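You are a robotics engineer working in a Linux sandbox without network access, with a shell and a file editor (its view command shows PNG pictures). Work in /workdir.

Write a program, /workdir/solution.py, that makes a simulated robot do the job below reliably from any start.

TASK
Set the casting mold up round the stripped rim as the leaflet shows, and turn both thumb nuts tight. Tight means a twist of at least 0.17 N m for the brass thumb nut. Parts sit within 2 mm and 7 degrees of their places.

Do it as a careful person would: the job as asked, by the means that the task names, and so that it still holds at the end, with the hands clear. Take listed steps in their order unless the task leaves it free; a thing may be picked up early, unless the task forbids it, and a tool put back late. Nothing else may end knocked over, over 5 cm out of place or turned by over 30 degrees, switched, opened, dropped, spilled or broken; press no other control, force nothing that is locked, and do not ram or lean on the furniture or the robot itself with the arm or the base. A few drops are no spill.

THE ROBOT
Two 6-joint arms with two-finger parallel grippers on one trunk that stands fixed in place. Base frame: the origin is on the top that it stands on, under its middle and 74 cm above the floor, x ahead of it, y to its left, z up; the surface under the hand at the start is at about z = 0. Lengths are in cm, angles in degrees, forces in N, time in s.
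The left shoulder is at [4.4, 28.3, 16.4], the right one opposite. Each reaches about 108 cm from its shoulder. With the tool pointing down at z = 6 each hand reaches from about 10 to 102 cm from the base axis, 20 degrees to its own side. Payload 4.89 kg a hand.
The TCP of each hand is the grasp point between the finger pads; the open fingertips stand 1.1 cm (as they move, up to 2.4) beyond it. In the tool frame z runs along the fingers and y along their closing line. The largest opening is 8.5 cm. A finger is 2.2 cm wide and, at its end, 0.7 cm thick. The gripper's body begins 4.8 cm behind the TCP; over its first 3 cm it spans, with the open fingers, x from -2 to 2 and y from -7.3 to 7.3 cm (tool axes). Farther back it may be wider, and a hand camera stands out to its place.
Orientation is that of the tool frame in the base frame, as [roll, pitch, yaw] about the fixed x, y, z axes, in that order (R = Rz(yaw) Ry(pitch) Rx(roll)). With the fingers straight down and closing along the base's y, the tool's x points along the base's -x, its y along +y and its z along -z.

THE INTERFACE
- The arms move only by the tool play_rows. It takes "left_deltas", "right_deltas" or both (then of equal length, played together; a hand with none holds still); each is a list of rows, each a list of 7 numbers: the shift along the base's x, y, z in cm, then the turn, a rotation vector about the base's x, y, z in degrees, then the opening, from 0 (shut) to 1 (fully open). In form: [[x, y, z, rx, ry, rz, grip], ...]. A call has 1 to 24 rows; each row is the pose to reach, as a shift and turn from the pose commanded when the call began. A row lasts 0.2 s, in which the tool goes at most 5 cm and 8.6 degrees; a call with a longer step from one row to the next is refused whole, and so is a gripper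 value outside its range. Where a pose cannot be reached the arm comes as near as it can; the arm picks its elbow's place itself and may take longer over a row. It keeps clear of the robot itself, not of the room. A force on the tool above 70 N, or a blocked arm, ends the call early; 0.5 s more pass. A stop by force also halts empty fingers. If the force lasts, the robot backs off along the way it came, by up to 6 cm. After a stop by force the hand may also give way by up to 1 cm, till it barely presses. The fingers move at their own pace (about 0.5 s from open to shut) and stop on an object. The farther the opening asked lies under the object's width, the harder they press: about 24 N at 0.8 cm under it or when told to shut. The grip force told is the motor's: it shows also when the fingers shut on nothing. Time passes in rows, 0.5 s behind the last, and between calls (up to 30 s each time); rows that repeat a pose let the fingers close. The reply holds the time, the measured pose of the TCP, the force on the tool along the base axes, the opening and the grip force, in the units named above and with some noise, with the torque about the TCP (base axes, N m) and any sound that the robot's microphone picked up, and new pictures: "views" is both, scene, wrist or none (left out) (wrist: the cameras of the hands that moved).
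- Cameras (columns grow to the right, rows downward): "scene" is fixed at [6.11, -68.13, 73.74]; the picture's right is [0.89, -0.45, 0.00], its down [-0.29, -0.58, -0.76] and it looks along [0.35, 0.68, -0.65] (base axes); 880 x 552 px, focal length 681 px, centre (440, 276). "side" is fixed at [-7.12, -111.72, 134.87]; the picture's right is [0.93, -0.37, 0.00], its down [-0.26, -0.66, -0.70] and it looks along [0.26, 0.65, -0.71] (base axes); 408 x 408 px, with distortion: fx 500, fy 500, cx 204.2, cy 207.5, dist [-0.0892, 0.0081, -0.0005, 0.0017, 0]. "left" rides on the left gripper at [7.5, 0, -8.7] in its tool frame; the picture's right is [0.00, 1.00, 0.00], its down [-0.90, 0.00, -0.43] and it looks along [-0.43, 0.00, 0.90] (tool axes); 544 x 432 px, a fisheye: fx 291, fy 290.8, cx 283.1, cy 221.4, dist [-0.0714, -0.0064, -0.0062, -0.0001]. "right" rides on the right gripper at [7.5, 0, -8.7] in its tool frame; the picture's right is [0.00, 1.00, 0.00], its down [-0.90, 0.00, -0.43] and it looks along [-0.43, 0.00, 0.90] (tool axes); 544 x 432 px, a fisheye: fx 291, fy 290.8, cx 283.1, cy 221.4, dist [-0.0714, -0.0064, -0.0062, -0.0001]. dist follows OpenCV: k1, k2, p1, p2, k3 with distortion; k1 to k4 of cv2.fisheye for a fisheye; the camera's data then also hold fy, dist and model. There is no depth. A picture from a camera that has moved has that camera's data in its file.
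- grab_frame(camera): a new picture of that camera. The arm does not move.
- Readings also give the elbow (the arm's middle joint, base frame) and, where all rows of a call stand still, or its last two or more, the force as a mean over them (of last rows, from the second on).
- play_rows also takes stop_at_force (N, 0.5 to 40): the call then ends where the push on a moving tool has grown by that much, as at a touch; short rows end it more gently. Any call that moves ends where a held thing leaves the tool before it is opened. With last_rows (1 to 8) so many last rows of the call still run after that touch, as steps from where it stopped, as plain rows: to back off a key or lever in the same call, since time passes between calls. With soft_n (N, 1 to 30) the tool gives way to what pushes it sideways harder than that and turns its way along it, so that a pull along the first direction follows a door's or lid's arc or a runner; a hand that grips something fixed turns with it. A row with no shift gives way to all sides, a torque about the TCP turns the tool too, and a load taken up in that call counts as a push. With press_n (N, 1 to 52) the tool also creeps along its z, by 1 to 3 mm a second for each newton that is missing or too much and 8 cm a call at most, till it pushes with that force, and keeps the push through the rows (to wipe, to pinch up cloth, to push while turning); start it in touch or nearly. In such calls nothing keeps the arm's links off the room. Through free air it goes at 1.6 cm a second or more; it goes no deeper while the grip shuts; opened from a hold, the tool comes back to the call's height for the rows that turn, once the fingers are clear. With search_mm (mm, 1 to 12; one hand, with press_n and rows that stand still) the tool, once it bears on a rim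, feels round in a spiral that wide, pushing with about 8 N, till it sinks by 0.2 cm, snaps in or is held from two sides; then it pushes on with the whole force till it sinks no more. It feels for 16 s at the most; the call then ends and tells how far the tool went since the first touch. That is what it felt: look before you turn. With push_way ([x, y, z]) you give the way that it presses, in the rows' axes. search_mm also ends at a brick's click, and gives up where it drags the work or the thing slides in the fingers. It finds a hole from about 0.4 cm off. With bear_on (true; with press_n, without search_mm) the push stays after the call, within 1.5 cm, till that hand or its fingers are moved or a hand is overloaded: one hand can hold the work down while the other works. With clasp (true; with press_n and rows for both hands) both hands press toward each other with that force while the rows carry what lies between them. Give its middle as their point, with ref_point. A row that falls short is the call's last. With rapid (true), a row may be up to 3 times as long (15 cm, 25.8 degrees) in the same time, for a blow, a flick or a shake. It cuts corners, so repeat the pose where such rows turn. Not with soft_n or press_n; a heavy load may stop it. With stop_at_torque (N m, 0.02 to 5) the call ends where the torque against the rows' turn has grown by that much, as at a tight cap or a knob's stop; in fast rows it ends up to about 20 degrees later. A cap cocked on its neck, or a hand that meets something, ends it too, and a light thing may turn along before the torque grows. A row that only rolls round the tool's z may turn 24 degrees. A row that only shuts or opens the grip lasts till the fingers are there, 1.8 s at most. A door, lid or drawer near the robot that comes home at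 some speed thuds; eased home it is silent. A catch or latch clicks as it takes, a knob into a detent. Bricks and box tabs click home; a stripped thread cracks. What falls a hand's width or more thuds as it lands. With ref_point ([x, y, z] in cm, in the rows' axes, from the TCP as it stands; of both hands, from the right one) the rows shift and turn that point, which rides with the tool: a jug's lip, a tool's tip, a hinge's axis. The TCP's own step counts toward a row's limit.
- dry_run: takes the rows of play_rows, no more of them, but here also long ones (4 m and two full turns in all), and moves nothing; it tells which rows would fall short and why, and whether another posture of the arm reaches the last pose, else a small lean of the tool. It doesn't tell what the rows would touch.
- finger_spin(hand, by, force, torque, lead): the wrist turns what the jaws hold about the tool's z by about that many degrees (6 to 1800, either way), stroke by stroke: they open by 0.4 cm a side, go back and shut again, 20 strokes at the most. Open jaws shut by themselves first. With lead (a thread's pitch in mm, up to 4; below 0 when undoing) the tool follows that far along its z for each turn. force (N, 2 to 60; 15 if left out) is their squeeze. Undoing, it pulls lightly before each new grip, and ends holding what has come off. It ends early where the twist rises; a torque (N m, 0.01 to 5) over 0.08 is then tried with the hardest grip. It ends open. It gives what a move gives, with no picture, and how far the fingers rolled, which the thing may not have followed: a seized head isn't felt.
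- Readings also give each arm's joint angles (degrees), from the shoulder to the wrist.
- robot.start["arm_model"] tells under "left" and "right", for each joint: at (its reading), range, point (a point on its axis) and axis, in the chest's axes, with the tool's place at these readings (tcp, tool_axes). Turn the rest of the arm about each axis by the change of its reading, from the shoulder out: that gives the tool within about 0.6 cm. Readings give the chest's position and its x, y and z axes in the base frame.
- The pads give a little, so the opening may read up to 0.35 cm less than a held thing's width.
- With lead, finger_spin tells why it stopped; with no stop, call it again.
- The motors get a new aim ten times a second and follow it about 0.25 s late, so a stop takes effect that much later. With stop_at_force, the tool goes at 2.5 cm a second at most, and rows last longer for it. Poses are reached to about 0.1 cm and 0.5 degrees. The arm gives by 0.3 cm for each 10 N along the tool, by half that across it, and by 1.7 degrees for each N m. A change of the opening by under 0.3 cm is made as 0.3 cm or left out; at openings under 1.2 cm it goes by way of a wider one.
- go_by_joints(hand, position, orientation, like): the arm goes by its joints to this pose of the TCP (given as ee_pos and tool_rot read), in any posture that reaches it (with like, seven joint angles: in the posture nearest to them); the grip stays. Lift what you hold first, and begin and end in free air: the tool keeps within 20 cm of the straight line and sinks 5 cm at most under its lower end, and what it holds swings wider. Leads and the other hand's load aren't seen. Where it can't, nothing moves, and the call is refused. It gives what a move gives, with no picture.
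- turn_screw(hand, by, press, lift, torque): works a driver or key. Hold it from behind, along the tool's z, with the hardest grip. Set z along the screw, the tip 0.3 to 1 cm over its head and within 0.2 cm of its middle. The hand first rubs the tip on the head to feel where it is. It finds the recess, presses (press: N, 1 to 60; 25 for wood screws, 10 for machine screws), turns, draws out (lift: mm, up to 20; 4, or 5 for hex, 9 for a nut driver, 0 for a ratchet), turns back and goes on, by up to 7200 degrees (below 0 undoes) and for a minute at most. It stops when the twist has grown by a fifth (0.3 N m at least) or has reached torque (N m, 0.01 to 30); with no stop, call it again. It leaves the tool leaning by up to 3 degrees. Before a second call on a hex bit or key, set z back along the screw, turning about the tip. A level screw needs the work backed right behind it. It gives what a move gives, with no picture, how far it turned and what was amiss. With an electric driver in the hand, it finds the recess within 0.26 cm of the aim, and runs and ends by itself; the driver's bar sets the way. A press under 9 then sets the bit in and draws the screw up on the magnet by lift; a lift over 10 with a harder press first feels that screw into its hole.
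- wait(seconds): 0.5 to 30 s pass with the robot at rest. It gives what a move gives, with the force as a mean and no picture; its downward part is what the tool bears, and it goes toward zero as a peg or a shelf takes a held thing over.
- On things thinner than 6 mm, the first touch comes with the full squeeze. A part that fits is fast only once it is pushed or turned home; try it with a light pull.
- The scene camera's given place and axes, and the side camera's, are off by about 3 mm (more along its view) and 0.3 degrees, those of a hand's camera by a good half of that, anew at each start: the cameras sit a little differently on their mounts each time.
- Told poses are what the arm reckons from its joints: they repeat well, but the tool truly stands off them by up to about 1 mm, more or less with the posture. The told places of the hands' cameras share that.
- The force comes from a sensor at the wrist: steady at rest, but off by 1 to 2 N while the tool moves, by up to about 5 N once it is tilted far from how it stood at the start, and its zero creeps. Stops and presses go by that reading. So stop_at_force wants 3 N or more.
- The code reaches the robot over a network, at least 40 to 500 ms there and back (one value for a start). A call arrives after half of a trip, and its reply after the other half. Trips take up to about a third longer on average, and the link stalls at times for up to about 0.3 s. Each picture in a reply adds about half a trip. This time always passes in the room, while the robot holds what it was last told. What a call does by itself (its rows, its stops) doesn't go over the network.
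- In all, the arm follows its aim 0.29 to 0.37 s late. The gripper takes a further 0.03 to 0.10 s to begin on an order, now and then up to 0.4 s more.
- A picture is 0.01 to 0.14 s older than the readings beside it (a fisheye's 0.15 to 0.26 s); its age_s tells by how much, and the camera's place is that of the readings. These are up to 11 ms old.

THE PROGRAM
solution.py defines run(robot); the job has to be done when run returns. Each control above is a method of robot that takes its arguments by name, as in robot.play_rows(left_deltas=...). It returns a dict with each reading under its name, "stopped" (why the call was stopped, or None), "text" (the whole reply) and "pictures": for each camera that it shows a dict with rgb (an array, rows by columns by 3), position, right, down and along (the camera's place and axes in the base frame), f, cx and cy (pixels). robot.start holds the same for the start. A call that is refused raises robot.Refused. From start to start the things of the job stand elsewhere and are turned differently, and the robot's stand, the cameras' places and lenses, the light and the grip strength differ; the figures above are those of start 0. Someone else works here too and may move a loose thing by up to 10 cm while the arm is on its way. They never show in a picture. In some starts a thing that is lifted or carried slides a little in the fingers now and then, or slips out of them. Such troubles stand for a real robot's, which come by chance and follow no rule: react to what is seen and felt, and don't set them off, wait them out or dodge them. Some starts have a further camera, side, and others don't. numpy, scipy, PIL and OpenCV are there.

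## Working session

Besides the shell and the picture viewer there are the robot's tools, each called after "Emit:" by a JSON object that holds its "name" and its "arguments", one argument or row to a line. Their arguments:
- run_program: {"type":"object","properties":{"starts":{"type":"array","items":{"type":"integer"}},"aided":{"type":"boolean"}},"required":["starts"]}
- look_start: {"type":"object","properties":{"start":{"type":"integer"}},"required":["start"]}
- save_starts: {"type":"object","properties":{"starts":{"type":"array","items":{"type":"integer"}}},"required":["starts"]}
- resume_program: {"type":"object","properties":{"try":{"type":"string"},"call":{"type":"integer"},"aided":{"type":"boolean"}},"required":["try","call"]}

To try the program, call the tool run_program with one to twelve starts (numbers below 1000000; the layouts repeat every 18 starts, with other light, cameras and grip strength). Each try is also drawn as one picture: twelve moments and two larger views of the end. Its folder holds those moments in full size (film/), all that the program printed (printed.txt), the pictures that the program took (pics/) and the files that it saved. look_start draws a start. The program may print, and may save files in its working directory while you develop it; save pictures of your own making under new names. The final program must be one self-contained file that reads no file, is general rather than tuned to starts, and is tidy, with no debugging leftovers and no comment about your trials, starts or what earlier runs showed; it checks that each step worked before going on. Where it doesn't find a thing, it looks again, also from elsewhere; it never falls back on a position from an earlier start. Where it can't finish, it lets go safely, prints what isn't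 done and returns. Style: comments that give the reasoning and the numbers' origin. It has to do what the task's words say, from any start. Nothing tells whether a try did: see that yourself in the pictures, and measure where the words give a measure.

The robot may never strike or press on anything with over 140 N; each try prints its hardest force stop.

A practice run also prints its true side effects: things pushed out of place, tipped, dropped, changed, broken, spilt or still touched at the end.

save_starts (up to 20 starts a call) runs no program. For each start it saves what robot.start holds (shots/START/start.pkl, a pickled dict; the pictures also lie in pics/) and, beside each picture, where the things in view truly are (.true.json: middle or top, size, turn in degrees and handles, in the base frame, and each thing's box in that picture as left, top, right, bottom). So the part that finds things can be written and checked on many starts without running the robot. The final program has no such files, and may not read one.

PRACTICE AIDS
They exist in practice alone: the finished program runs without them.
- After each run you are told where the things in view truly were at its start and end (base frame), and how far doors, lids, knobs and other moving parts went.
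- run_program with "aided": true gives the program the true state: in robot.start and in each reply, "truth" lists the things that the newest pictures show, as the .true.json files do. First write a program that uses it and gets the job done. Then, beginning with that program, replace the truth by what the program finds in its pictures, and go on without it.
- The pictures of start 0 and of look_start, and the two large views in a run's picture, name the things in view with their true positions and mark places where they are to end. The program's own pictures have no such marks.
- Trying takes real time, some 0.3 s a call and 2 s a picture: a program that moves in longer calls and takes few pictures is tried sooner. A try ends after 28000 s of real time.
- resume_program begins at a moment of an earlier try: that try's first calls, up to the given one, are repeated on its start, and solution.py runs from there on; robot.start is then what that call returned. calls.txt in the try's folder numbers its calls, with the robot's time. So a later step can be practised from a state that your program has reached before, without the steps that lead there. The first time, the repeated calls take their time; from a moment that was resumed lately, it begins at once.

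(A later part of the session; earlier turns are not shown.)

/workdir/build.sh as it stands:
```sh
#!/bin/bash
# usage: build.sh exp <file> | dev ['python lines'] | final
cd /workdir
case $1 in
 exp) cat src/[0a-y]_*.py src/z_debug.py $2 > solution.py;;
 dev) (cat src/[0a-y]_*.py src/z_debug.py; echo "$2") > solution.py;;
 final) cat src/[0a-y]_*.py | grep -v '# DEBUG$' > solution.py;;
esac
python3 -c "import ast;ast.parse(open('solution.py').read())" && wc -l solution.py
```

Emit:
{"name": "run_program", "arguments": {
  "starts": [0,5,6,15],
  "aided": true
}}

```text
start 0: the program crashed; ended at 47 s after 27 calls; force stops 0; side effects: none; picture: runs/017_start0/film.png
truly, at the start (base frame, cm): green pattern plate middle [44.3, 14.5, 1.5], turned -90.0 degrees; stripped master rim middle [21.8, -15.7, 1.5], turned -12.0 degrees; red pouring cone middle [16.3, 14.7, 1.6], turned 160.0 degrees; yellow register dome middle [26.2, -14.3, 1.4], turned -117.0 degrees; yellow register dome middle [16.6, -9.9, 0.8], turned 77.0 degrees; long mold wall middle [32.0, 22.5, 3.2], turned -90.0 degrees; short mold wall middle [25.2, 22.5, 3.2], turned -90.0 degrees; long mold wall middle [35.4, 22.5, 3.2], turned -90.0 degrees; short mold wall middle [28.6, 22.5, 3.2], turned -90.0 degrees; black clamp frame middle [42.8, -27.0, 1.0], turned -90.0 degrees; brass thumb nut middle [24.8, -26.2, 1.3], turned 124.0 degrees; brass thumb nut middle [34.9, -28.2, 1.3], turned -136.0 degrees; casting mold leaflet middle [60.9, -4.0, 13.9], turned -90.0 degrees; slotted wall stand middle [30.3, 22.5, 1.3], turned -90.0 degrees; shipping label middle [25.5, -48.0, 7.5], turned -90.0 degrees; mold base middle [38.3, -4.0, 4.4], turned -90.0 degrees
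truly, at the end (base frame, cm): green pattern plate middle [44.3, 14.5, 1.5], turned -90.0 degrees; stripped master rim middle [21.8, -15.7, 1.5], turned -12.0 degrees; red pouring cone middle [16.3, 14.7, 1.6], turned 160.0 degrees; yellow register dome middle [26.2, -14.3, 1.4], turned -117.0 degrees; yellow register dome middle [16.6, -9.9, 0.8], turned 77.0 degrees; long mold wall middle [32.0, 22.5, 3.2], turned -90.0 degrees; short mold wall middle [25.2, 22.5, 3.2], turned -90.0 degrees; long mold wall middle [35.4, 22.5, 3.2], turned -90.0 degrees; short mold wall middle [28.6, 22.5, 3.2], turned -90.0 degrees; black clamp frame middle [42.8, -27.0, 1.0], turned -90.0 degrees; brass thumb nut middle [24.8, -26.2, 1.3], turned 124.0 degrees; brass thumb nut middle [34.9, -28.2, 1.3], turned -136.0 degrees; mold base middle [38.3, -4.0, 4.4], turned -90.0 degrees; blue project board middle [44.8, -4.0, 0.3], turned -90.0 degrees; casting mold leaflet middle [60.9, -4.0, 13.9], turned -90.0 degrees; slotted wall stand middle [30.3, 22.5, 1.3], turned -90.0 degrees
truly, parts that move: brown carton back top flap turns from 90 (shut) to 0 (open) degrees: 0 at the start, 0 to 0 on the way, 0 at the end; brown carton back wall turns from 90 (shut) to 0 (open) degrees: 178 at the start, 178 to 178 on the way, 178 at the end; brown carton left bottom flap turns from 90 (shut) to 0 (open) degrees: 0 at the start, 0 to 0 on the way, 0 at the end
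== 0 plate clock None view 0 cpu 0
mount left (-0.13 0.04 0.06 | -0.2 0.1 -0.0) (38.27 -4.00 0.60 | -0.1 -0.0 -90.1) 0.79
bench base (38.21 -4.03 0.64 | -0.0 0.0 -90.0) stand (30.25 22.42 0.61 | -0.0 0.1 -90.1) leaflet (51.40 -3.80 0.60 | 0.0 0.0 0.0) board x 17.4
Traceback (most recent call last):
  File "solution.py", line 1737, in run
    Job(robot).run()
    ~~~~~~~~~~~~~~^^
  File "solution.py", line 1724, in run
    self.advance(step)
    ~~~~~~~~~~~~^^^^^^
  File "solution.py", line 1680, in advance
    part = self.inspect(step, self.candidate(step))
                              ~~~~~~~~~~~~~~^^^^^^
  File "solution.py", line 1433, in candidate
    self.survey()
    ~~~~~~~~~~~^^
  File "solution.py", line 1409, in survey
    log_bench(bench)  # DEBUG
    ~~~~~~~~~^^^^^^^
  File "solution.py", line 1759, in log_bench
    log("  ", "; ".join("%s %.1f %.1f" % (shape_name(p.shape), *p.middle[:2]) + (" t%.0f" % p.pose.tilt) * (p.pose.tilt > 5) for p in b.loose))  # DEBUG
              ~~~~~~~~~^^^^^^^^^^^^^^^^^^^^^^^^^^^^^^^^^^^^^^^^^^^^^^^^^^^^^^^^^^^^^^^^^^^^^^^^^^^^^^^^^^^^^^^^^^^^^^^^^^^^^^^^^^^^^^^^^^^^^^^
  File "solution.py", line 1759, in <genexpr>
    log("  ", "; ".join("%s %.1f %.1f" % (shape_name(p.shape), *p.middle[:2]) + (" t%.0f" % p.pose.tilt) * (p.pose.tilt > 5) for p in b.loose))  # DEBUG
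                                                                                ~~~~~~~~~~~~~~~~~~~~~~~~~^~~~~~~~~~~~~~~~~~~
TypeError: can't multiply sequence by non-int of type 'numpy.bool'

start 5: the program crashed; ended at 53 s after 27 calls; force stops 0; side effects: none; picture: runs/017_start5/film.png
truly, at the start (base frame, cm): green pattern plate middle [43.0, 20.9, 1.5], turned -178.0 degrees; stripped master rim middle [29.7, -5.6, 1.5], turned 177.0 degrees; red pouring cone middle [16.1, 22.1, 1.0], turned -77.0 degrees; yellow register dome middle [14.5, 1.1, 0.7], turned 22.0 degrees; yellow register dome middle [24.6, -21.7, 1.4], turned 65.0 degrees; long mold wall middle [32.0, 22.5, 3.2], turned -90.0 degrees; short mold wall middle [25.2, 22.5, 3.2], turned -90.0 degrees; long mold wall middle [35.4, 22.5, 3.2], turned -90.0 degrees; short mold wall middle [28.6, 22.5, 3.2], turned -90.0 degrees; black clamp frame middle [38.7, -27.9, 1.0], turned 87.0 degrees; brass thumb nut middle [17.9, -7.2, 1.3], turned -10.0 degrees; brass thumb nut middle [29.7, -21.6, 1.3], turned -151.0 degrees; casting mold leaflet middle [60.9, -4.0, 13.9], turned -90.0 degrees; blue project board middle [44.8, -4.0, 0.3], turned -90.0 degrees; mold base middle [38.3, -4.0, 4.4], turned -90.0 degrees; slotted wall stand middle [30.3, 22.5, 1.3], turned -90.0 degrees
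truly, at the end (base frame, cm): green pattern plate middle [43.0, 20.9, 1.5], turned -178.0 degrees; stripped master rim middle [29.7, -5.6, 1.5], turned 177.0 degrees; red pouring cone middle [16.1, 22.1, 1.0], turned -77.0 degrees; yellow register dome middle [14.5, 1.1, 0.7], turned 22.0 degrees; yellow register dome middle [24.6, -21.7, 1.4], turned 65.0 degrees; long mold wall middle [32.0, 22.5, 3.2], turned -90.0 degrees; short mold wall middle [25.2, 22.5, 3.2], turned -90.0 degrees; long mold wall middle [35.4, 22.5, 3.2], turned -90.0 degrees; short mold wall middle [28.6, 22.5, 3.2], turned -90.0 degrees; black clamp frame middle [38.7, -27.9, 1.0], turned 87.0 degrees; brass thumb nut middle [17.9, -7.2, 1.3], turned -10.0 degrees; brass thumb nut middle [29.7, -21.6, 1.3], turned -151.0 degrees; mold base middle [38.3, -4.0, 4.4], turned -90.0 degrees; blue project board middle [44.8, -4.0, 0.3], turned -90.0 degrees; casting mold leaflet middle [60.9, -4.0, 13.9], turned -90.0 degrees; slotted wall stand middle [30.3, 22.5, 1.3], turned -90.0 degrees
truly, parts that move: brown carton back wall turns from 90 (shut) to 0 (open) degrees: 178 at the start, 178 to 178 on the way, 178 at the end
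== 0 plate clock None view 0 cpu 0
mount left (0.12 -0.00 -0.39 | -0.2 0.0 -0.1) (38.36 -4.00 0.60 | 0.1 -0.0 -90.1) 0.85
bench base (38.29 -4.06 0.61 | 0.0 -0.1 -90.1) stand (30.36 22.47 0.54 | -0.1 0.0 -90.1) leaflet (51.40 -3.40 0.60 | 0.0 0.0 0.0) board x 17.8
Traceback (most recent call last):
  File "solution.py", line 1737, in run
    Job(robot).run()
    ~~~~~~~~~~~~~~^^
  File "solution.py", line 1724, in run
    self.advance(step)
    ~~~~~~~~~~~~^^^^^^
  File "solution.py", line 1680, in advance
    part = self.inspect(step, self.candidate(step))
                              ~~~~~~~~~~~~~~^^^^^^
  File "solution.py", line 1433, in candidate
    self.survey()
    ~~~~~~~~~~~^^
  File "solution.py", line 1409, in survey
    log_bench(bench)  # DEBUG
    ~~~~~~~~~^^^^^^^
  File "solution.py", line 1759, in log_bench
    log("  ", "; ".join("%s %.1f %.1f" % (shape_name(p.shape), *p.middle[:2]) + (" t%.0f" % p.pose.tilt) * (p.pose.tilt > 5) for p in b.loose))  # DEBUG
              ~~~~~~~~~^^^^^^^^^^^^^^^^^^^^^^^^^^^^^^^^^^^^^^^^^^^^^^^^^^^^^^^^^^^^^^^^^^^^^^^^^^^^^^^^^^^^^^^^^^^^^^^^^^^^^^^^^^^^^^^^^^^^^^^
  File "solution.py", line 1759, in <genexpr>
    log("  ", "; ".join("%s %.1f %.1f" % (shape_name(p.shape), *p.middle[:2]) + (" t%.0f" % p.pose.tilt) * (p.pose.tilt > 5) for p in b.loose))  # DEBUG
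                                                                                ~~~~~~~~~~~~~~~~~~~~~~~~~^~~~~~~~~~~~~~~~~~~
TypeError: can't multiply sequence by non-int of type 'numpy.bool'

start 6: the program crashed; ended at 47 s after 27 calls; force stops 0; side effects: none; picture: runs/017_start6/film.png
truly, at the start (base frame, cm): green pattern plate middle [44.4, 25.4, 1.5], turned 118.0 degrees; stripped master rim middle [41.6, -18.8, 1.5], turned -22.0 degrees; red pouring cone middle [35.6, -26.4, 2.2], turned -62.0 degrees; yellow register dome middle [31.1, 6.2, 1.4], turned 36.0 degrees; yellow register dome middle [36.2, -19.2, 1.4], turned -70.0 degrees; long mold wall middle [32.0, 22.5, 3.2], turned -90.0 degrees; short mold wall middle [25.2, 22.5, 3.2], turned -90.0 degrees; long mold wall middle [35.4, 22.5, 3.2], turned -90.0 degrees; short mold wall middle [28.6, 22.5, 3.2], turned -90.0 degrees; black clamp frame middle [19.4, -27.5, 1.0], turned -87.0 degrees; brass thumb nut middle [42.9, -27.8, 1.3], turned 28.0 degrees; brass thumb nut middle [18.6, -15.0, 1.3], turned 127.0 degrees; casting mold leaflet middle [60.9, -4.0, 13.9], turned -90.0 degrees; blue project board middle [44.8, -4.0, 0.3], turned -90.0 degrees; mold base middle [38.3, -4.0, 4.4], turned -90.0 degrees; slotted wall stand middle [30.3, 22.5, 1.3], turned -90.0 degrees
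truly, at the end (base frame, cm): green pattern plate middle [44.4, 25.4, 1.5], turned 118.0 degrees; stripped master rim middle [41.6, -18.8, 1.5], turned -22.0 degrees; red pouring cone middle [35.6, -26.4, 2.2], turned -62.0 degrees; yellow register dome middle [31.1, 6.2, 1.4], turned 36.0 degrees; yellow register dome middle [36.2, -19.2, 1.4], turned -70.0 degrees; long mold wall middle [32.0, 22.5, 3.2], turned -90.0 degrees; short mold wall middle [25.2, 22.5, 3.2], turned -90.0 degrees; long mold wall middle [35.4, 22.5, 3.2], turned -90.0 degrees; short mold wall middle [28.6, 22.5, 3.2], turned -90.0 degrees; black clamp frame middle [19.4, -27.5, 1.0], turned -87.0 degrees; brass thumb nut middle [42.9, -27.8, 1.3], turned 28.0 degrees; brass thumb nut middle [18.6, -15.0, 1.3], turned 127.0 degrees; mold base middle [38.3, -4.0, 4.4], turned -90.0 degrees; blue project board middle [44.8, -4.0, 0.3], turned -90.0 degrees; casting mold leaflet middle [60.9, -4.0, 13.9], turned -90.0 degrees; slotted wall stand middle [30.3, 22.5, 1.3], turned -90.0 degrees
truly, parts that move: brown carton back bottom flap turns from 90 (shut) to 0 (open) degrees: 0 at the start, 0 to 0 on the way, 0 at the end; brown carton back wall turns from 90 (shut) to 0 (open) degrees: 178 at the start, 178 to 178 on the way, 178 at the end
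== 0 plate clock None view 0 cpu 0
mount left (0.04 0.28 -0.05 | 0.1 0.2 0.1) (38.30 -4.07 0.46 | 0.0 -0.0 -90.1) 0.80
bench base (38.26 -4.11 0.50 | -0.0 -0.0 -90.1) stand (30.28 22.39 0.50 | -0.0 0.1 -90.1) leaflet (51.40 -4.40 0.60 | 0.0 0.0 0.0) board x 17.8
Traceback (most recent call last):
  File "solution.py", line 1737, in run
    Job(robot).run()
    ~~~~~~~~~~~~~~^^
  File "solution.py", line 1724, in run
    self.advance(step)
    ~~~~~~~~~~~~^^^^^^
  File "solution.py", line 1680, in advance
    part = self.inspect(step, self.candidate(step))
                              ~~~~~~~~~~~~~~^^^^^^
  File "solution.py", line 1433, in candidate
    self.survey()
    ~~~~~~~~~~~^^
  File "solution.py", line 1409, in survey
    log_bench(bench)  # DEBUG
    ~~~~~~~~~^^^^^^^
  File "solution.py", line 1759, in log_bench
    log("  ", "; ".join("%s %.1f %.1f" % (shape_name(p.shape), *p.middle[:2]) + (" t%.0f" % p.pose.tilt) * (p.pose.tilt > 5) for p in b.loose))  # DEBUG
              ~~~~~~~~~^^^^^^^^^^^^^^^^^^^^^^^^^^^^^^^^^^^^^^^^^^^^^^^^^^^^^^^^^^^^^^^^^^^^^^^^^^^^^^^^^^^^^^^^^^^^^^^^^^^^^^^^^^^^^^^^^^^^^^^
  File "solution.py", line 1759, in <genexpr>
    log("  ", "; ".join("%s %.1f %.1f" % (shape_name(p.shape), *p.middle[:2]) + (" t%.0f" % p.pose.tilt) * (p.pose.tilt > 5) for p in b.loose))  # DEBUG
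                                                                                ~~~~~~~~~~~~~~~~~~~~~~~~~^~~~~~~~~~~~~~~~~~~
TypeError: can't multiply sequence by non-int of type 'numpy.bool'

start 15: the program crashed; ended at 45 s after 27 calls; force stops 0; side effects: none; picture: runs/017_start15/film.png
truly, at the start (base frame, cm): green pattern plate middle [43.3, 10.8, 1.5], turned 19.0 degrees; stripped master rim middle [29.4, -10.2, 1.5], turned 124.0 degrees; red pouring cone middle [16.1, 0.5, 1.0], turned 79.0 degrees; yellow register dome middle [32.6, 13.7, 1.4], turned -127.0 degrees; yellow register dome middle [20.7, -12.3, 1.4], turned -132.0 degrees; long mold wall middle [32.0, 22.5, 3.2], turned -90.0 degrees; short mold wall middle [25.2, 22.5, 3.2], turned -90.0 degrees; long mold wall middle [35.4, 22.5, 3.2], turned -90.0 degrees; short mold wall middle [28.6, 22.5, 3.2], turned -90.0 degrees; black clamp frame middle [42.8, -27.0, 1.0], turned -90.0 degrees; brass thumb nut middle [35.4, -23.3, 1.3], turned -84.0 degrees; brass thumb nut middle [34.9, -30.9, 1.3], turned 93.0 degrees; casting mold leaflet middle [60.9, -4.0, 13.9], turned -90.0 degrees; blue project board middle [44.8, -4.0, 0.3], turned -90.0 degrees; mold base middle [38.3, -4.0, 4.4], turned -90.0 degrees; teal club t-shirt middle [30.5, 49.1, 4.1], its own corners (two of the hem, then the upper outer ends) [[16.9, 53.5, 0.2], [30.5, 50.9, 0.1], [21.9, 41.4, 0.3], [23.5, 57.0, 0.1]], the middle of its top edge [44.4, 48.2, 0.9], 13% lying open
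truly, at the end (base frame, cm): green pattern plate middle [43.3, 10.8, 1.5], turned 19.0 degrees; stripped master rim middle [29.4, -10.2, 1.5], turned 124.0 degrees; red pouring cone middle [16.1, 0.5, 1.0], turned 79.0 degrees; yellow register dome middle [32.6, 13.7, 1.4], turned -127.0 degrees; yellow register dome middle [20.7, -12.3, 1.4], turned -132.0 degrees; long mold wall middle [32.0, 22.5, 3.2], turned -90.0 degrees; short mold wall middle [25.2, 22.5, 3.2], turned -90.0 degrees; long mold wall middle [35.4, 22.5, 3.2], turned -90.0 degrees; short mold wall middle [28.6, 22.5, 3.2], turned -90.0 degrees; black clamp frame middle [42.8, -27.0, 1.0], turned -90.0 degrees; brass thumb nut middle [35.4, -23.3, 1.3], turned -84.0 degrees; brass thumb nut middle [34.9, -30.9, 1.3], turned 93.0 degrees; mold base middle [38.3, -4.0, 4.4], turned -90.0 degrees; blue project board middle [44.8, -4.0, 0.3], turned -90.0 degrees; casting mold leaflet middle [60.9, -4.0, 13.9], turned -90.0 degrees; slotted wall stand middle [30.3, 22.5, 1.3], turned -90.0 degrees
truly, parts that move: brown carton back wall turns from 90 (shut) to 0 (open) degrees: 178 at the start, 178 to 178 on the way, 178 at the end
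== 0 plate clock None view 0 cpu 0
mount left (0.03 0.03 -0.04 | -0.1 0.0 -0.1) (38.27 -3.99 0.60 | -0.0 -0.0 -90.0) 0.82
bench base (38.23 -4.02 0.65 | 0.0 0.0 -89.9) stand (30.22 22.43 0.60 | -0.0 0.1 -90.0) leaflet (51.40 -4.40 0.60 | 0.0 0.0 0.0) board x 17.6
Traceback (most recent call last):
  File "solution.py", line 1737, in run
    Job(robot).run()
    ~~~~~~~~~~~~~~^^
  File "solution.py", line 1724, in run
    self.advance(step)
    ~~~~~~~~~~~~^^^^^^
  File "solution.py", line 1680, in advance
    part = self.inspect(step, self.candidate(step))
                              ~~~~~~~~~~~~~~^^^^^^
  File "solution.py", line 1433, in candidate
    self.survey()
    ~~~~~~~~~~~^^
  File "solution.py", line 1409, in survey
    log_bench(bench)  # DEBUG
    ~~~~~~~~~^^^^^^^
  File "solution.py", line 1759, in log_bench
    log("  ", "; ".join("%s %.1f %.1f" % (shape_name(p.shape), *p.middle[:2]) + (" t%.0f" % p.pose.tilt) * (p.pose.tilt > 5) for p in b.loose))  # DEBUG
              ~~~~~~~~~^^^^^^^^^^^^^^^^^^^^^^^^^^^^^^^^^^^^^^^^^^^^^^^^^^^^^^^^^^^^^^^^^^^^^^^^^^^^^^^^^^^^^^^^^^^^^^^^^^^^^^^^^^^^^^^^^^^^^^^
  File "solution.py", line 1759, in <genexpr>
    log("  ", "; ".join("%s %.1f %.1f" % (shape_name(p.shape), *p.middle[:2]) + (" t%.0f" % p.pose.tilt) * (p.pose.tilt > 5) for p in b.loose))  # DEBUG
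                                                                                ~~~~~~~~~~~~~~~~~~~~~~~~~^~~~~~~~~~~~~~~~~~~
TypeError: can't multiply sequence by non-int of type 'numpy.bool'
```

```bash
cd /workdir; sed -i 's/\* (p.pose.tilt > 5) for p/* bool(p.pose.tilt > 5) for p/' src/z_debug.py; grep -n '"free" \*' src/z_debug.py | cut -c1-60; ./build.sh dev
```

```text
28:        log("  find", views[0].number, shape_name(shape),
1800 solution.py
```

Emit:
{"name": "run_program", "arguments": {
  "starts": [0,5,6,15],
  "aided": true
}}

```text
start 0: the program ran to its end; ended at 757 s after 426 calls; force stops 0; side effects: none; picture: runs/018_start0/film.png
truly, at the start (base frame, cm): green pattern plate middle [44.3, 14.5, 1.5], turned -90.0 degrees; stripped master rim middle [21.8, -15.7, 1.5], turned -12.0 degrees; red pouring cone middle [16.3, 14.7, 1.6], turned 160.0 degrees; yellow register dome middle [26.2, -14.3, 1.4], turned -117.0 degrees; yellow register dome middle [16.6, -9.9, 0.8], turned 77.0 degrees; long mold wall middle [32.0, 22.5, 3.2], turned -90.0 degrees; short mold wall middle [25.2, 22.5, 3.2], turned -90.0 degrees; long mold wall middle [35.4, 22.5, 3.2], turned -90.0 degrees; short mold wall middle [28.6, 22.5, 3.2], turned -90.0 degrees; black clamp frame middle [42.8, -27.0, 1.0], turned -90.0 degrees; brass thumb nut middle [24.8, -26.2, 1.3], turned 124.0 degrees; brass thumb nut middle [34.9, -28.2, 1.3], turned -136.0 degrees; casting mold leaflet middle [60.9, -4.0, 13.9], turned -90.0 degrees; slotted wall stand middle [30.3, 22.5, 1.3], turned -90.0 degrees; shipping label middle [25.5, -48.0, 7.5], turned -90.0 degrees; mold base middle [38.3, -4.0, 4.4], turned -90.0 degrees
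truly, at the end (base frame, cm): green pattern plate middle [38.3, -3.9, 2.7], turned -90.0 degrees; stripped master rim middle [38.4, -3.5, 3.9], turned 55.0 degrees; red pouring cone middle [38.3, -7.0, 4.6], turned -166.0 degrees; yellow register dome middle [40.2, -0.7, 3.8], turned 69.0 degrees; yellow register dome middle [36.6, -0.7, 3.8], turned 164.0 degrees; long mold wall middle [32.0, 22.5, 3.2], turned -90.0 degrees; short mold wall middle [25.2, 22.5, 3.2], turned -90.0 degrees; long mold wall middle [35.4, 22.5, 3.2], turned -90.0 degrees; short mold wall middle [28.6, 24.0, 3.2], turned -90.0 degrees; black clamp frame middle [42.8, -27.0, 1.0], turned -90.0 degrees; brass thumb nut middle [24.8, -26.2, 1.3], turned 124.0 degrees; brass thumb nut middle [34.9, -28.2, 1.3], turned -136.0 degrees; slotted wall stand middle [30.3, 22.5, 1.3], turned -90.0 degrees; teal club t-shirt middle [30.9, 49.0, 4.0], its own corners (two of the hem, then the upper outer ends) [[16.9, 53.5, 0.2], [30.5, 50.7, 0.1], [22.1, 41.5, 0.5], [23.5, 57.0, 0.1]], the middle of its top edge [44.5, 48.2, 0.9], 13% lying open; mold base middle [38.3, -4.0, 4.4], turned -90.0 degrees; blue project board middle [44.8, -4.0, 0.3], turned -90.0 degrees
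truly, parts that move: brown carton back top flap turns from 90 (shut) to 0 (open) degrees: 0 at the start, 0 to 0 on the way, 0 at the end; brown carton back wall turns from 90 (shut) to 0 (open) degrees: 178 at the start, 178 to 178 on the way, 178 at the end; brown carton left bottom flap turns from 90 (shut) to 0 (open) degrees: 0 at the start, 0 to 0 on the way, 0 at the end; brown carton back bottom flap turns from 90 (shut) to 0 (open) degrees: 0 at the start, 0 to 0 on the way, 0 at the end; brown carton left wall turns from 90 (shut) to 0 (open) degrees: 2 at the start, 2 to 2 on the way, 2 at the end
0.60 | -0.0 0.1 -90.1) leaflet (51.60 -4.40 0.60 | 0.0 0.0 0.0) board x 17.6
   SHORT_WALL 25.2 22.5; SHORT_WALL 28.7 22.6; LONG_WALL 32.0 22.6; LONG_WALL 35.4 22.5; FRAME 42.7 -27.0; NUT 24.7 -26.2; NUT 34.8 -28.2
  find 119 SHORT_WALL guesses 22 ['1.12/0.68 t0']
  part (28.65 22.46 1.72 | 0.1 -0.0 -89.9) over seat inf
  grip right (28.66 22.54 7.37 | 179.2 0.0 -179.9) width 5.7 4.87 [-0.8  1.6  6.8] up None
short wall: the fingers didn't get it
== 5 short wall clock 592.0 view 121 cpu 97
  find 122 SHORT_WALL guesses 25 ['1.00/0.57 t0', '0.85/0.59free t2']
  part (28.67 22.86 1.99 | -0.1 -0.0 -90.2) over seat inf
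  grip right (28.75 22.91 7.42 | 180.0 0.0 -0.4) width 5.7 4.84 [-0.6  0.3  4. ] up None
short wall: the fingers didn't get it
== 5 short wall clock 616.7 view 124 cpu 100
  find 125 SHORT_WALL guesses 20 ['1.01/0.64 t0', '0.90/0.62free t1']
  part (28.59 23.08 1.87 | -0.0 -0.0 -90.2) over seat inf
  grip right (28.62 23.13 7.34 | -179.4 0.0 -0.2) width 5.7 4.87 [-0.8  0.6  5.2] up None
short wall: the fingers didn't get it
== 5 short wall clock 638.3 view 127 cpu 105
  find 128 SHORT_WALL guesses 29 ['none: 0.96 0.42 col 0.87 bad 0 flat 1']
  find 131 SHORT_WALL guesses 24 ['0.88/0.54 t0', '0.87/0.52free t127', '0.84/0.58free t2']
  part (28.55 23.28 2.01 | -0.0 -0.0 -89.5) over seat inf
  grip right (28.57 23.33 7.41 | 179.7 0.3 -179.7) width 5.7 4.87 [-0.3  0.4  3.2] up None
short wall: the fingers didn't get it
== 5 short wall clock 673.8 view 133 cpu 114
  find 134 SHORT_WALL guesses 23 ['1.01/0.58 t0', '0.95/0.63free t2']
  part (28.65 23.62 2.03 | -0.2 -0.0 -90.5) over seat inf
  grip right (28.68 23.68 7.42 | 179.8 0.4 -0.7) width 5.7 4.84 [0.  0.4 2.2] up None
short wall: the fingers didn't get it
== 5 short wall clock 699.1 view 136 cpu 119
  find 137 SHORT_WALL guesses 23 ['0.92/0.56 t0', '0.83/0.63free t1']
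  part (28.60 23.66 1.88 | -0.0 -0.0 -90.2) over seat inf
  grip right (28.58 23.74 7.39 | -179.7 -0.1 -0.3) width 5.7 4.87 [-0.2  1.   6. ] up None
short wall: the fingers didn't get it
== 5 short wall clock 720.3 view 139 cpu 122
  find 140 SHORT_WALL guesses 22 ['none: 1.06 0.51 col 0.90 bad 0 flat 1']
  find 143 SHORT_WALL guesses 24 ['0.91/0.63free t2', '0.88/0.53 t0']
  part (28.51 23.67 2.16 | -1.1 -1.3 -89.3) over seat inf
  grip right (28.62 23.84 7.48 | -178.9 -1.3 -179.5) width 5.7 4.84 [-0.3  1.2  2.1] up None
short wall: the fingers didn't get it
Not done: short wall, short wall, long wall, long wall, frame, nut, nut

start 5: the program ran to its end; ended at 1287 s after 455 calls; force stops 0; side effects: none; picture: runs/018_start5/film.png
truly, at the start (base frame, cm): green pattern plate middle [43.0, 20.9, 1.5], turned -178.0 degrees; stripped master rim middle [29.7, -5.6, 1.5], turned 177.0 degrees; red pouring cone middle [16.1, 22.1, 1.0], turned -77.0 degrees; yellow register dome middle [14.5, 1.1, 0.7], turned 22.0 degrees; yellow register dome middle [24.6, -21.7, 1.4], turned 65.0 degrees; long mold wall middle [32.0, 22.5, 3.2], turned -90.0 degrees; short mold wall middle [25.2, 22.5, 3.2], turned -90.0 degrees; long mold wall middle [35.4, 22.5, 3.2], turned -90.0 degrees; short mold wall middle [28.6, 22.5, 3.2], turned -90.0 degrees; black clamp frame middle [38.7, -27.9, 1.0], turned 87.0 degrees; brass thumb nut middle [17.9, -7.2, 1.3], turned -10.0 degrees; brass thumb nut middle [29.7, -21.6, 1.3], turned -151.0 degrees; casting mold leaflet middle [60.9, -4.0, 13.9], turned -90.0 degrees; blue project board middle [44.8, -4.0, 0.3], turned -90.0 degrees; mold base middle [38.3, -4.0, 4.4], turned -90.0 degrees; slotted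 wall stand middle [30.3, 22.5, 1.3], turned -90.0 degrees
truly, at the end (base frame, cm): green pattern plate middle [38.0, -4.1, 2.7], turned -90.0 degrees; stripped master rim middle [38.0, -3.6, 3.9], turned -137.0 degrees; red pouring cone middle [38.0, -7.1, 4.6], turned -105.0 degrees; yellow register dome middle [39.8, -0.9, 3.8], turned -109.0 degrees; yellow register dome middle [36.2, -0.9, 3.8], turned 155.0 degrees; long mold wall middle [34.7, -4.0, 4.0], turned -90.0 degrees; short mold wall middle [38.0, -9.3, 4.0], turned 179.0 degrees; long mold wall middle [41.3, -4.0, 4.0], turned -91.0 degrees; short mold wall middle [38.1, 1.2, 4.0], turned -1.0 degrees; black clamp frame middle [38.0, -4.1, 6.6], turned 89.0 degrees; brass thumb nut middle [38.1, 2.9, 7.7], turned 108.0 degrees; brass thumb nut middle [38.0, -11.1, 7.7], turned 43.0 degrees; mold base middle [38.0, -4.1, 4.4], turned -90.0 degrees; blue project board middle [44.8, -4.0, 0.3], turned -90.0 degrees; casting mold leaflet middle [60.9, -4.0, 13.9], turned -90.0 degrees; slotted wall stand middle [30.4, 22.5, 1.3], turned -90.0 degrees
truly, parts that move: brown carton back wall turns from 90 (shut) to 0 (open) degrees: 178 at the start, 178 to 178 on the way, 178 at the end; brown carton back bottom flap turns from 90 (shut) to 0 (open) degrees: 0 at the start, 0 to 0 on the way, 0 at the end
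05 -0.05 -0.16] short 0.16 True 8.18
== 9 frame clock 808.1 view 124 cpu 113
  base 125 (38.24 -3.99 0.62 | -0.1 0.0 -90.3) 0.76
  find 125 FRAME guesses 2 ['1.42/0.90 t0', '1.42/0.90 t0']
  part (38.20 -4.07 6.31 | -0.1 0.2 -90.5) over seat 0.09
== 10 nut clock 816.6 view 127 cpu 114
  find 128 NUT guesses 3 ['1.36/0.87 t0', '1.28/0.88free t1']
  part (17.85 -7.17 0.68 | -0.0 -0.0 -0.0) over seat inf
  grip right (17.86 -7.18 3.46 | -179.9 0.1 126.9) width 2.4 2.44 [-0.8 -0.4  0.9] up None
  in hand 131 [-0.03  0.03 -0.03] tilt 0.6 ['77/92', '39/95', '44/97', '40/99']
  base 131 (38.21 -4.01 0.63 | 0.0 -0.0 -90.4) 0.68
  down [ 0.   -0.01 -0.69] short 0.09 (38.29 2.95 10.46 | -180.0 0.7 -90.3)
== 10 nut clock 847.9 view 131 cpu 115
  base 132 (38.20 -4.03 0.64 | 0.1 -0.0 -90.3) 0.85
  find 132 NUT guesses 2 ['1.28/0.83 t1', '1.28/0.83 t1']
  part (38.22 3.02 7.69 | -0.5 1.2 -90.3) over seat 0.65
  spin 1050.0 None (38.20 3.03 10.28 | 179.6 -0.3 70.6) 3.8
  spin 900.0 None (38.13 2.98 9.97 | 180.0 0.1 70.8) 3.76
  spin 226.0 the twist at the wrist rose to the torque asked for (38.08 3.03 9.83 | -179.9 -0.4 -119.0) 3.76
== 10 nut clock 1025.0 view 134 cpu 116
  base 135 (38.08 -3.99 0.62 | -0.1 -0.0 -89.4) 0.79
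  find 135 NUT guesses 2 ['1.24/0.82 t2', '1.23/0.81 t2']
  part (38.06 3.07 7.09 | 1.3 1.6 -89.4) over seat 0.06
== 11 nut clock 1032.8 view 137 cpu 116
  find 138 NUT guesses 2 ['1.28/0.84 t0', '1.19/0.84free t2']
  part (29.63 -21.60 0.69 | 0.0 -0.0 0.0) over seat inf
  grip right (29.64 -21.63 3.46 | 179.9 0.3 -130.2) width 2.4 2.48 [-0.7  0.3  0.3] up None
  in hand 141 [ 0.01 -0.05 -0.02] tilt 0.4 ['83/101', '44/103', '38/102', '56/103']
  base 141 (38.19 -3.93 0.63 | -0.0 -0.0 -89.6) 0.68
  down [-0.   -0.04 -0.73] short 0.13 (38.26 -10.90 10.51 | -179.9 0.8 90.3)
== 11 nut clock 1064.8 view 141 cpu 117
  base 142 (38.15 -3.94 0.62 | -0.0 -0.0 -89.7) 0.90
  find 142 NUT guesses 2 ['1.41/0.90 t2', '1.40/0.90 t2']
  part (38.22 -10.97 7.69 | 1.1 -1.8 -89.7) over seat 0.67
  spin 1050.0 None (38.18 -10.98 10.12 | 179.3 0.4 57.0) 3.76
  spin 900.0 None (38.11 -10.97 10.05 | -179.7 0.4 56.7) 3.76
  spin 466.0 the twist at the wrist rose to the torque asked for (37.97 -11.04 9.95 | 179.7 0.1 -95.9) 3.7
== 11 nut clock 1277.4 view 144 cpu 118
  base 145 (38.01 -4.07 0.63 | 0.0 0.0 -90.8) 0.77
  find 145 NUT guesses 2 ['1.28/0.82 t2', '1.28/0.82 t2']
  part (37.92 -11.03 7.10 | 0.3 2.1 -90.8) over seat 0.07
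The mold is set up and both nuts are tight.

start 6: the program ran to its end; ended at 410 s after 280 calls; force stops 0; side effects: none; picture: runs/018_start6/film.png
truly, at the start (base frame, cm): green pattern plate middle [44.4, 25.4, 1.5], turned 118.0 degrees; stripped master rim middle [41.6, -18.8, 1.5], turned -22.0 degrees; red pouring cone middle [35.6, -26.4, 2.2], turned -62.0 degrees; yellow register dome middle [31.1, 6.2, 1.4], turned 36.0 degrees; yellow register dome middle [36.2, -19.2, 1.4], turned -70.0 degrees; long mold wall middle [32.0, 22.5, 3.2], turned -90.0 degrees; short mold wall middle [25.2, 22.5, 3.2], turned -90.0 degrees; long mold wall middle [35.4, 22.5, 3.2], turned -90.0 degrees; short mold wall middle [28.6, 22.5, 3.2], turned -90.0 degrees; black clamp frame middle [19.4, -27.5, 1.0], turned -87.0 degrees; brass thumb nut middle [42.9, -27.8, 1.3], turned 28.0 degrees; brass thumb nut middle [18.6, -15.0, 1.3], turned 127.0 degrees; casting mold leaflet middle [60.9, -4.0, 13.9], turned -90.0 degrees; blue project board middle [44.8, -4.0, 0.3], turned -90.0 degrees; mold base middle [38.3, -4.0, 4.4], turned -90.0 degrees; slotted wall stand middle [30.3, 22.5, 1.3], turned -90.0 degrees
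truly, at the end (base frame, cm): green pattern plate middle [45.0, 25.0, 1.5], turned 117.0 degrees; stripped master rim middle [41.6, -18.8, 1.5], turned -22.0 degrees; red pouring cone middle [35.6, -26.4, 2.2], turned -62.0 degrees; yellow register dome middle [31.1, 6.2, 1.4], turned 36.0 degrees; yellow register dome middle [36.2, -19.2, 1.4], turned -70.0 degrees; long mold wall middle [32.0, 22.5, 3.2], turned -90.0 degrees; short mold wall middle [25.2, 22.5, 3.2], turned -90.0 degrees; long mold wall middle [35.4, 22.5, 3.2], turned -90.0 degrees; short mold wall middle [28.6, 22.5, 3.2], turned -90.0 degrees; black clamp frame middle [19.4, -27.5, 1.0], turned -87.0 degrees; brass thumb nut middle [42.9, -27.8, 1.3], turned 28.0 degrees; brass thumb nut middle [18.6, -15.0, 1.3], turned 127.0 degrees; slotted wall stand middle [30.3, 22.5, 1.3], turned -90.0 degrees; teal club t-shirt middle [30.5, 49.1, 4.1], its own corners (two of the hem, then the upper outer ends) [[16.9, 53.5, 0.2], [30.5, 50.9, 0.1], [21.9, 41.4, 0.3], [23.5, 57.0, 0.1]], the middle of its top edge [44.4, 48.2, 0.9], 13% lying open; mold base middle [38.3, -4.0, 4.4], turned -90.0 degrees; blue project board middle [44.8, -4.0, 0.3], turned -90.0 degrees
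truly, parts that move: brown carton back bottom flap turns from 90 (shut) to 0 (open) degrees: 0 at the start, 0 to 0 on the way, 0 at the end; brown carton back wall turns from 90 (shut) to 0 (open) degrees: 178 at the start, 178 to 178 on the way, 178 at the end
  touched at -0.26 5.92 [ 0.6  0.2 -0.1]
== 0 plate clock 259.1 view 36 cpu 24
  find 37 PLATE guesses 2 ['1.37/0.76 t0', '1.28/0.76free t1']
  part (44.96 24.95 0.31 | 0.0 -0.0 116.9) over seat inf
  grip left (44.93 24.95 2.66 | 180.0 0.0 117.0) width 5.9 5.92 [-0.2  0.4  0.8] up [0. 0. 1.]
  put down (45.00 25.00 0.60 | 0.0 0.0 116.9) tool (44.99 25.01 2.95 | -180.0 0.0 116.9) picky True
  touched at -0.28 5.92 [0.2 0.  0.5]
== 0 plate clock 284.4 view 39 cpu 26
  find 40 PLATE guesses 2 ['1.45/0.84 t0', '1.36/0.84free t0']
  part (45.03 24.99 0.30 | 0.0 -0.0 117.0) over seat inf
  grip left (45.08 24.98 2.68 | 180.0 0.0 117.0) width 5.9 5.92 [-0.3  0.   0.9] up [0. 0. 1.]
  put down (45.00 25.00 0.60 | -0.0 -0.0 -63.0) tool (45.01 24.98 2.98 | -180.0 0.0 117.0) picky True
  touched at -0.29 5.92 [0.5 0.4 0.2]
== 0 plate clock 309.2 view 42 cpu 27
  find 43 PLATE guesses 2 ['1.41/0.80 t0', '1.29/0.77free t1']
  part (45.03 24.99 0.31 | 0.0 -0.1 116.9) over seat inf
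  grip left (45.06 25.04 2.63 | 180.0 0.0 117.0) width 5.9 5.92 [0.  0.7 1.1] up [0. 0. 1.]
  put down (45.00 25.00 0.60 | -0.0 -0.0 -63.1) tool (44.99 25.03 2.92 | -180.0 0.1 116.9) picky True
  touched at -0.29 5.92 [0.2 0.2 0.7]
== 0 plate clock 333.8 view 45 cpu 28
  find 46 PLATE guesses 2 ['1.45/0.84 t0', '1.33/0.82free t1']
  part (45.04 25.02 0.30 | 0.0 -0.0 116.8) over seat inf
  grip left (45.05 25.00 2.67 | 180.0 0.0 117.0) width 5.9 5.92 [ 0.2 -0.5  0.7] up [0. 0. 1.]
  put down (45.00 25.00 0.60 | -0.0 -0.0 -63.2) tool (45.01 24.98 2.97 | -180.0 0.0 116.8) picky True
  touched at -0.26 5.92 [ 0.5 -0.2 -0.6]
== 0 plate clock 358.9 view 48 cpu 29
  find 49 PLATE guesses 2 ['1.41/0.80 t0', '1.30/0.78free t1']
  part (44.98 25.01 0.30 | -0.0 -0.0 116.8) over seat inf
  grip left (44.99 25.00 2.64 | 179.9 0.1 117.0) width 5.9 5.92 [ 0.1 -0.1  0.2] up [0. 0. 1.]
  put down (45.00 25.00 0.60 | 0.0 -0.0 116.8) tool (45.00 24.99 2.94 | -180.0 0.1 116.8) picky True
  touched at -0.26 5.92 [0.8 0.3 0.1]
== 0 plate clock 383.8 view 51 cpu 30
  find 52 PLATE guesses 2 ['1.40/0.79 t0', '1.30/0.78free t1']
  part (44.97 24.98 0.30 | 0.0 0.0 116.8) over seat inf
  grip left (44.99 24.99 2.70 | -180.0 0.1 117.0) width 5.9 5.92 [-0.1 -0.3  0.7] up [0. 0. 1.]
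  put down (45.00 25.00 0.60 | 0.0 0.0 116.8) tool (45.00 25.00 3.00 | -180.0 0.1 116.8) picky True
  touched at -0.26 5.92 [ 0.5  0.2 -0.3]
Not done: plate, dome, dome, rim, cone, short wall, short wall, long wall, long wall, frame, nut, nut

start 15: the program ran to its end; ended at 764 s after 467 calls; force stops 0; side effects: none; picture: runs/018_start15/film.png
truly, at the start (base frame, cm): green pattern plate middle [43.3, 10.8, 1.5], turned 19.0 degrees; stripped master rim middle [29.4, -10.2, 1.5], turned 124.0 degrees; red pouring cone middle [16.1, 0.5, 1.0], turned 79.0 degrees; yellow register dome middle [32.6, 13.7, 1.4], turned -127.0 degrees; yellow register dome middle [20.7, -12.3, 1.4], turned -132.0 degrees; long mold wall middle [32.0, 22.5, 3.2], turned -90.0 degrees; short mold wall middle [25.2, 22.5, 3.2], turned -90.0 degrees; long mold wall middle [35.4, 22.5, 3.2], turned -90.0 degrees; short mold wall middle [28.6, 22.5, 3.2], turned -90.0 degrees; black clamp frame middle [42.8, -27.0, 1.0], turned -90.0 degrees; brass thumb nut middle [35.4, -23.3, 1.3], turned -84.0 degrees; brass thumb nut middle [34.9, -30.9, 1.3], turned 93.0 degrees; casting mold leaflet middle [60.9, -4.0, 13.9], turned -90.0 degrees; blue project board middle [44.8, -4.0, 0.3], turned -90.0 degrees; mold base middle [38.3, -4.0, 4.4], turned -90.0 degrees; teal club t-shirt middle [30.5, 49.1, 4.1], its own corners (two of the hem, then the upper outer ends) [[16.9, 53.5, 0.2], [30.5, 50.9, 0.1], [21.9, 41.4, 0.3], [23.5, 57.0, 0.1]], the middle of its top edge [44.4, 48.2, 0.9], 13% lying open
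truly, at the end (base frame, cm): green pattern plate middle [38.4, -4.1, 2.7], turned -90.0 degrees; stripped master rim middle [38.4, -3.7, 3.9], turned 91.0 degrees; red pouring cone middle [38.4, -7.2, 4.6], turned -49.0 degrees; yellow register dome middle [40.1, -0.9, 3.8], turned -134.0 degrees; yellow register dome middle [36.6, -0.9, 3.8], turned 129.0 degrees; long mold wall middle [32.0, 22.5, 3.2], turned -90.0 degrees; short mold wall middle [25.2, 23.9, 3.2], turned -90.0 degrees; long mold wall middle [35.4, 22.5, 3.2], turned -90.0 degrees; short mold wall middle [28.6, 23.0, 3.2], turned -90.0 degrees; black clamp frame middle [42.8, -27.0, 1.0], turned -90.0 degrees; brass thumb nut middle [35.4, -23.3, 1.3], turned -84.0 degrees; brass thumb nut middle [34.9, -30.9, 1.3], turned 93.0 degrees; slotted wall stand middle [30.3, 22.5, 1.3], turned -90.0 degrees; teal club t-shirt middle [29.3, 48.0, 3.7], its own corners (two of the hem, then the upper outer ends) [[16.9, 53.5, 0.2], [30.9, 50.4, 0.4], [21.7, 41.4, 0.1], [23.5, 57.0, 0.1]], the middle of its top edge [44.4, 48.2, 0.9], 14% lying open; mold base middle [38.3, -4.0, 4.4], turned -90.0 degrees; blue project board middle [44.8, -4.0, 0.3], turned -90.0 degrees
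truly, parts that move: brown carton back wall turns from 90 (shut) to 0 (open) degrees: 178 at the start, 178 to 178 on the way, 178 at the end; brown carton back bottom flap turns from 90 (shut) to 0 (open) degrees: 0 at the start, 0 to 0 on the way, 0 at the end; brown carton left wall turns from 90 (shut) to 0 (open) degrees: 2 at the start, 2 to 2 on the way, 2 at the end; brown carton back top flap turns from 90 (shut) to 0 (open) degrees: 0 at the start, 0 to 0 on the way, 0 at the end
ort wall clock 562.3 view 110 cpu 96
  find 111 SHORT_WALL guesses 27 ['1.00/0.61 t0', '0.86/0.58free t2']
  part (25.25 23.25 1.89 | 0.0 0.0 -90.0) over seat inf
  grip right (25.29 23.29 7.48 | -179.6 -0.3 0.0) width 5.7 4.83 [-0.3 -0.6  7.2] up None
short wall: the fingers didn't get it
== 5 short wall clock 581.7 view 113 cpu 101
  find 114 SHORT_WALL guesses 26 ['0.91/0.52 t0', '0.88/0.63free t2']
  part (25.23 23.57 1.89 | 0.0 0.0 -90.1) over seat inf
  grip right (25.24 23.58 7.46 | 179.9 0.0 179.9) width 5.7 4.83 [ 0.3 -0.3  6.2] up None
short wall: the fingers didn't get it
== 5 short wall clock 605.5 view 116 cpu 105
  find 117 SHORT_WALL guesses 30 ['1.22/0.64 t0', '1.22/0.64 t0', '1.22/0.64 t0']
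  part (25.25 23.74 2.04 | -0.3 0.0 -90.2) over seat inf
  grip right (25.28 23.72 7.51 | 179.9 -0.6 180.0) width 5.7 4.79 [ 0.7 -0.4  4.4] up None
short wall: the fingers didn't get it
== 5 short wall clock 624.9 view 119 cpu 111
  find 120 SHORT_WALL guesses 31 ['1.28/0.84free t89', '1.21/0.63 t0', '1.20/0.62 t0']
  find 123 SHORT_WALL guesses 22 ['1.05/0.55 t90', '1.05/0.55 t90', '1.05/0.54 t90']
  find 126 SHORT_WALL guesses 27 ['none: 1.04 0.62 col 0.83 bad 2 flat 0']
  find 129 SHORT_WALL guesses 29 ['none: 1.08 0.69 col 0.78 bad 1 flat 0']
short wall: it is not where it was seen
== 5 short wall clock 664.8 view 131 cpu 128
bench base (38.27 -4.04 0.61 | -0.1 0.0 -90.0) stand (30.30 22.51 0.60 | -0.1 0.1 -90.0) leaflet (51.80 -4.40 0.60 | 0.0 0.0 0.0) board x 17.6
   SHORT_WALL 28.6 22.6; LONG_WALL 32.0 22.5; LONG_WALL 35.4 22.5; FRAME 42.8 -27.1; NUT 35.4 -23.4; NUT 34.9 -31.0
  find 139 SHORT_WALL guesses 2 ['1.21/0.80 t0']
  part (28.60 22.58 1.77 | -0.1 0.0 -90.5) over seat inf
  grip right (28.61 22.65 7.47 | -179.4 -0.2 -0.4) width 5.7 4.86 [0.4 1.  8.4] up None
short wall: the fingers didn't get it
== 5 short wall clock 720.8 view 141 cpu 144
  find 142 SHORT_WALL guesses 27 ['1.00/0.64 t0', '0.92/0.66free t0']
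  part (28.60 22.91 1.84 | 0.0 -0.0 -90.2) over seat inf
  grip right (28.58 22.96 7.42 | -179.3 -0.3 -0.2) width 5.7 4.86 [0.6 0.2 6.9] up None
short wall: the fingers didn't get it
== 5 short wall clock 740.0 view 144 cpu 148
  find 145 SHORT_WALL guesses 35 ['0.76/0.53free t4']
  part (29.00 22.81 1.85 | 5.0 -0.0 -90.1) over seat inf
  grip right (28.52 22.84 7.58 | 179.9 5.0 179.8) width 5.7 4.41 [ 0.5 -0.4 -0.1] up None
short wall: the fingers didn't get it
Not done: short wall, short wall, long wall, long wall, frame, nut, nut
```

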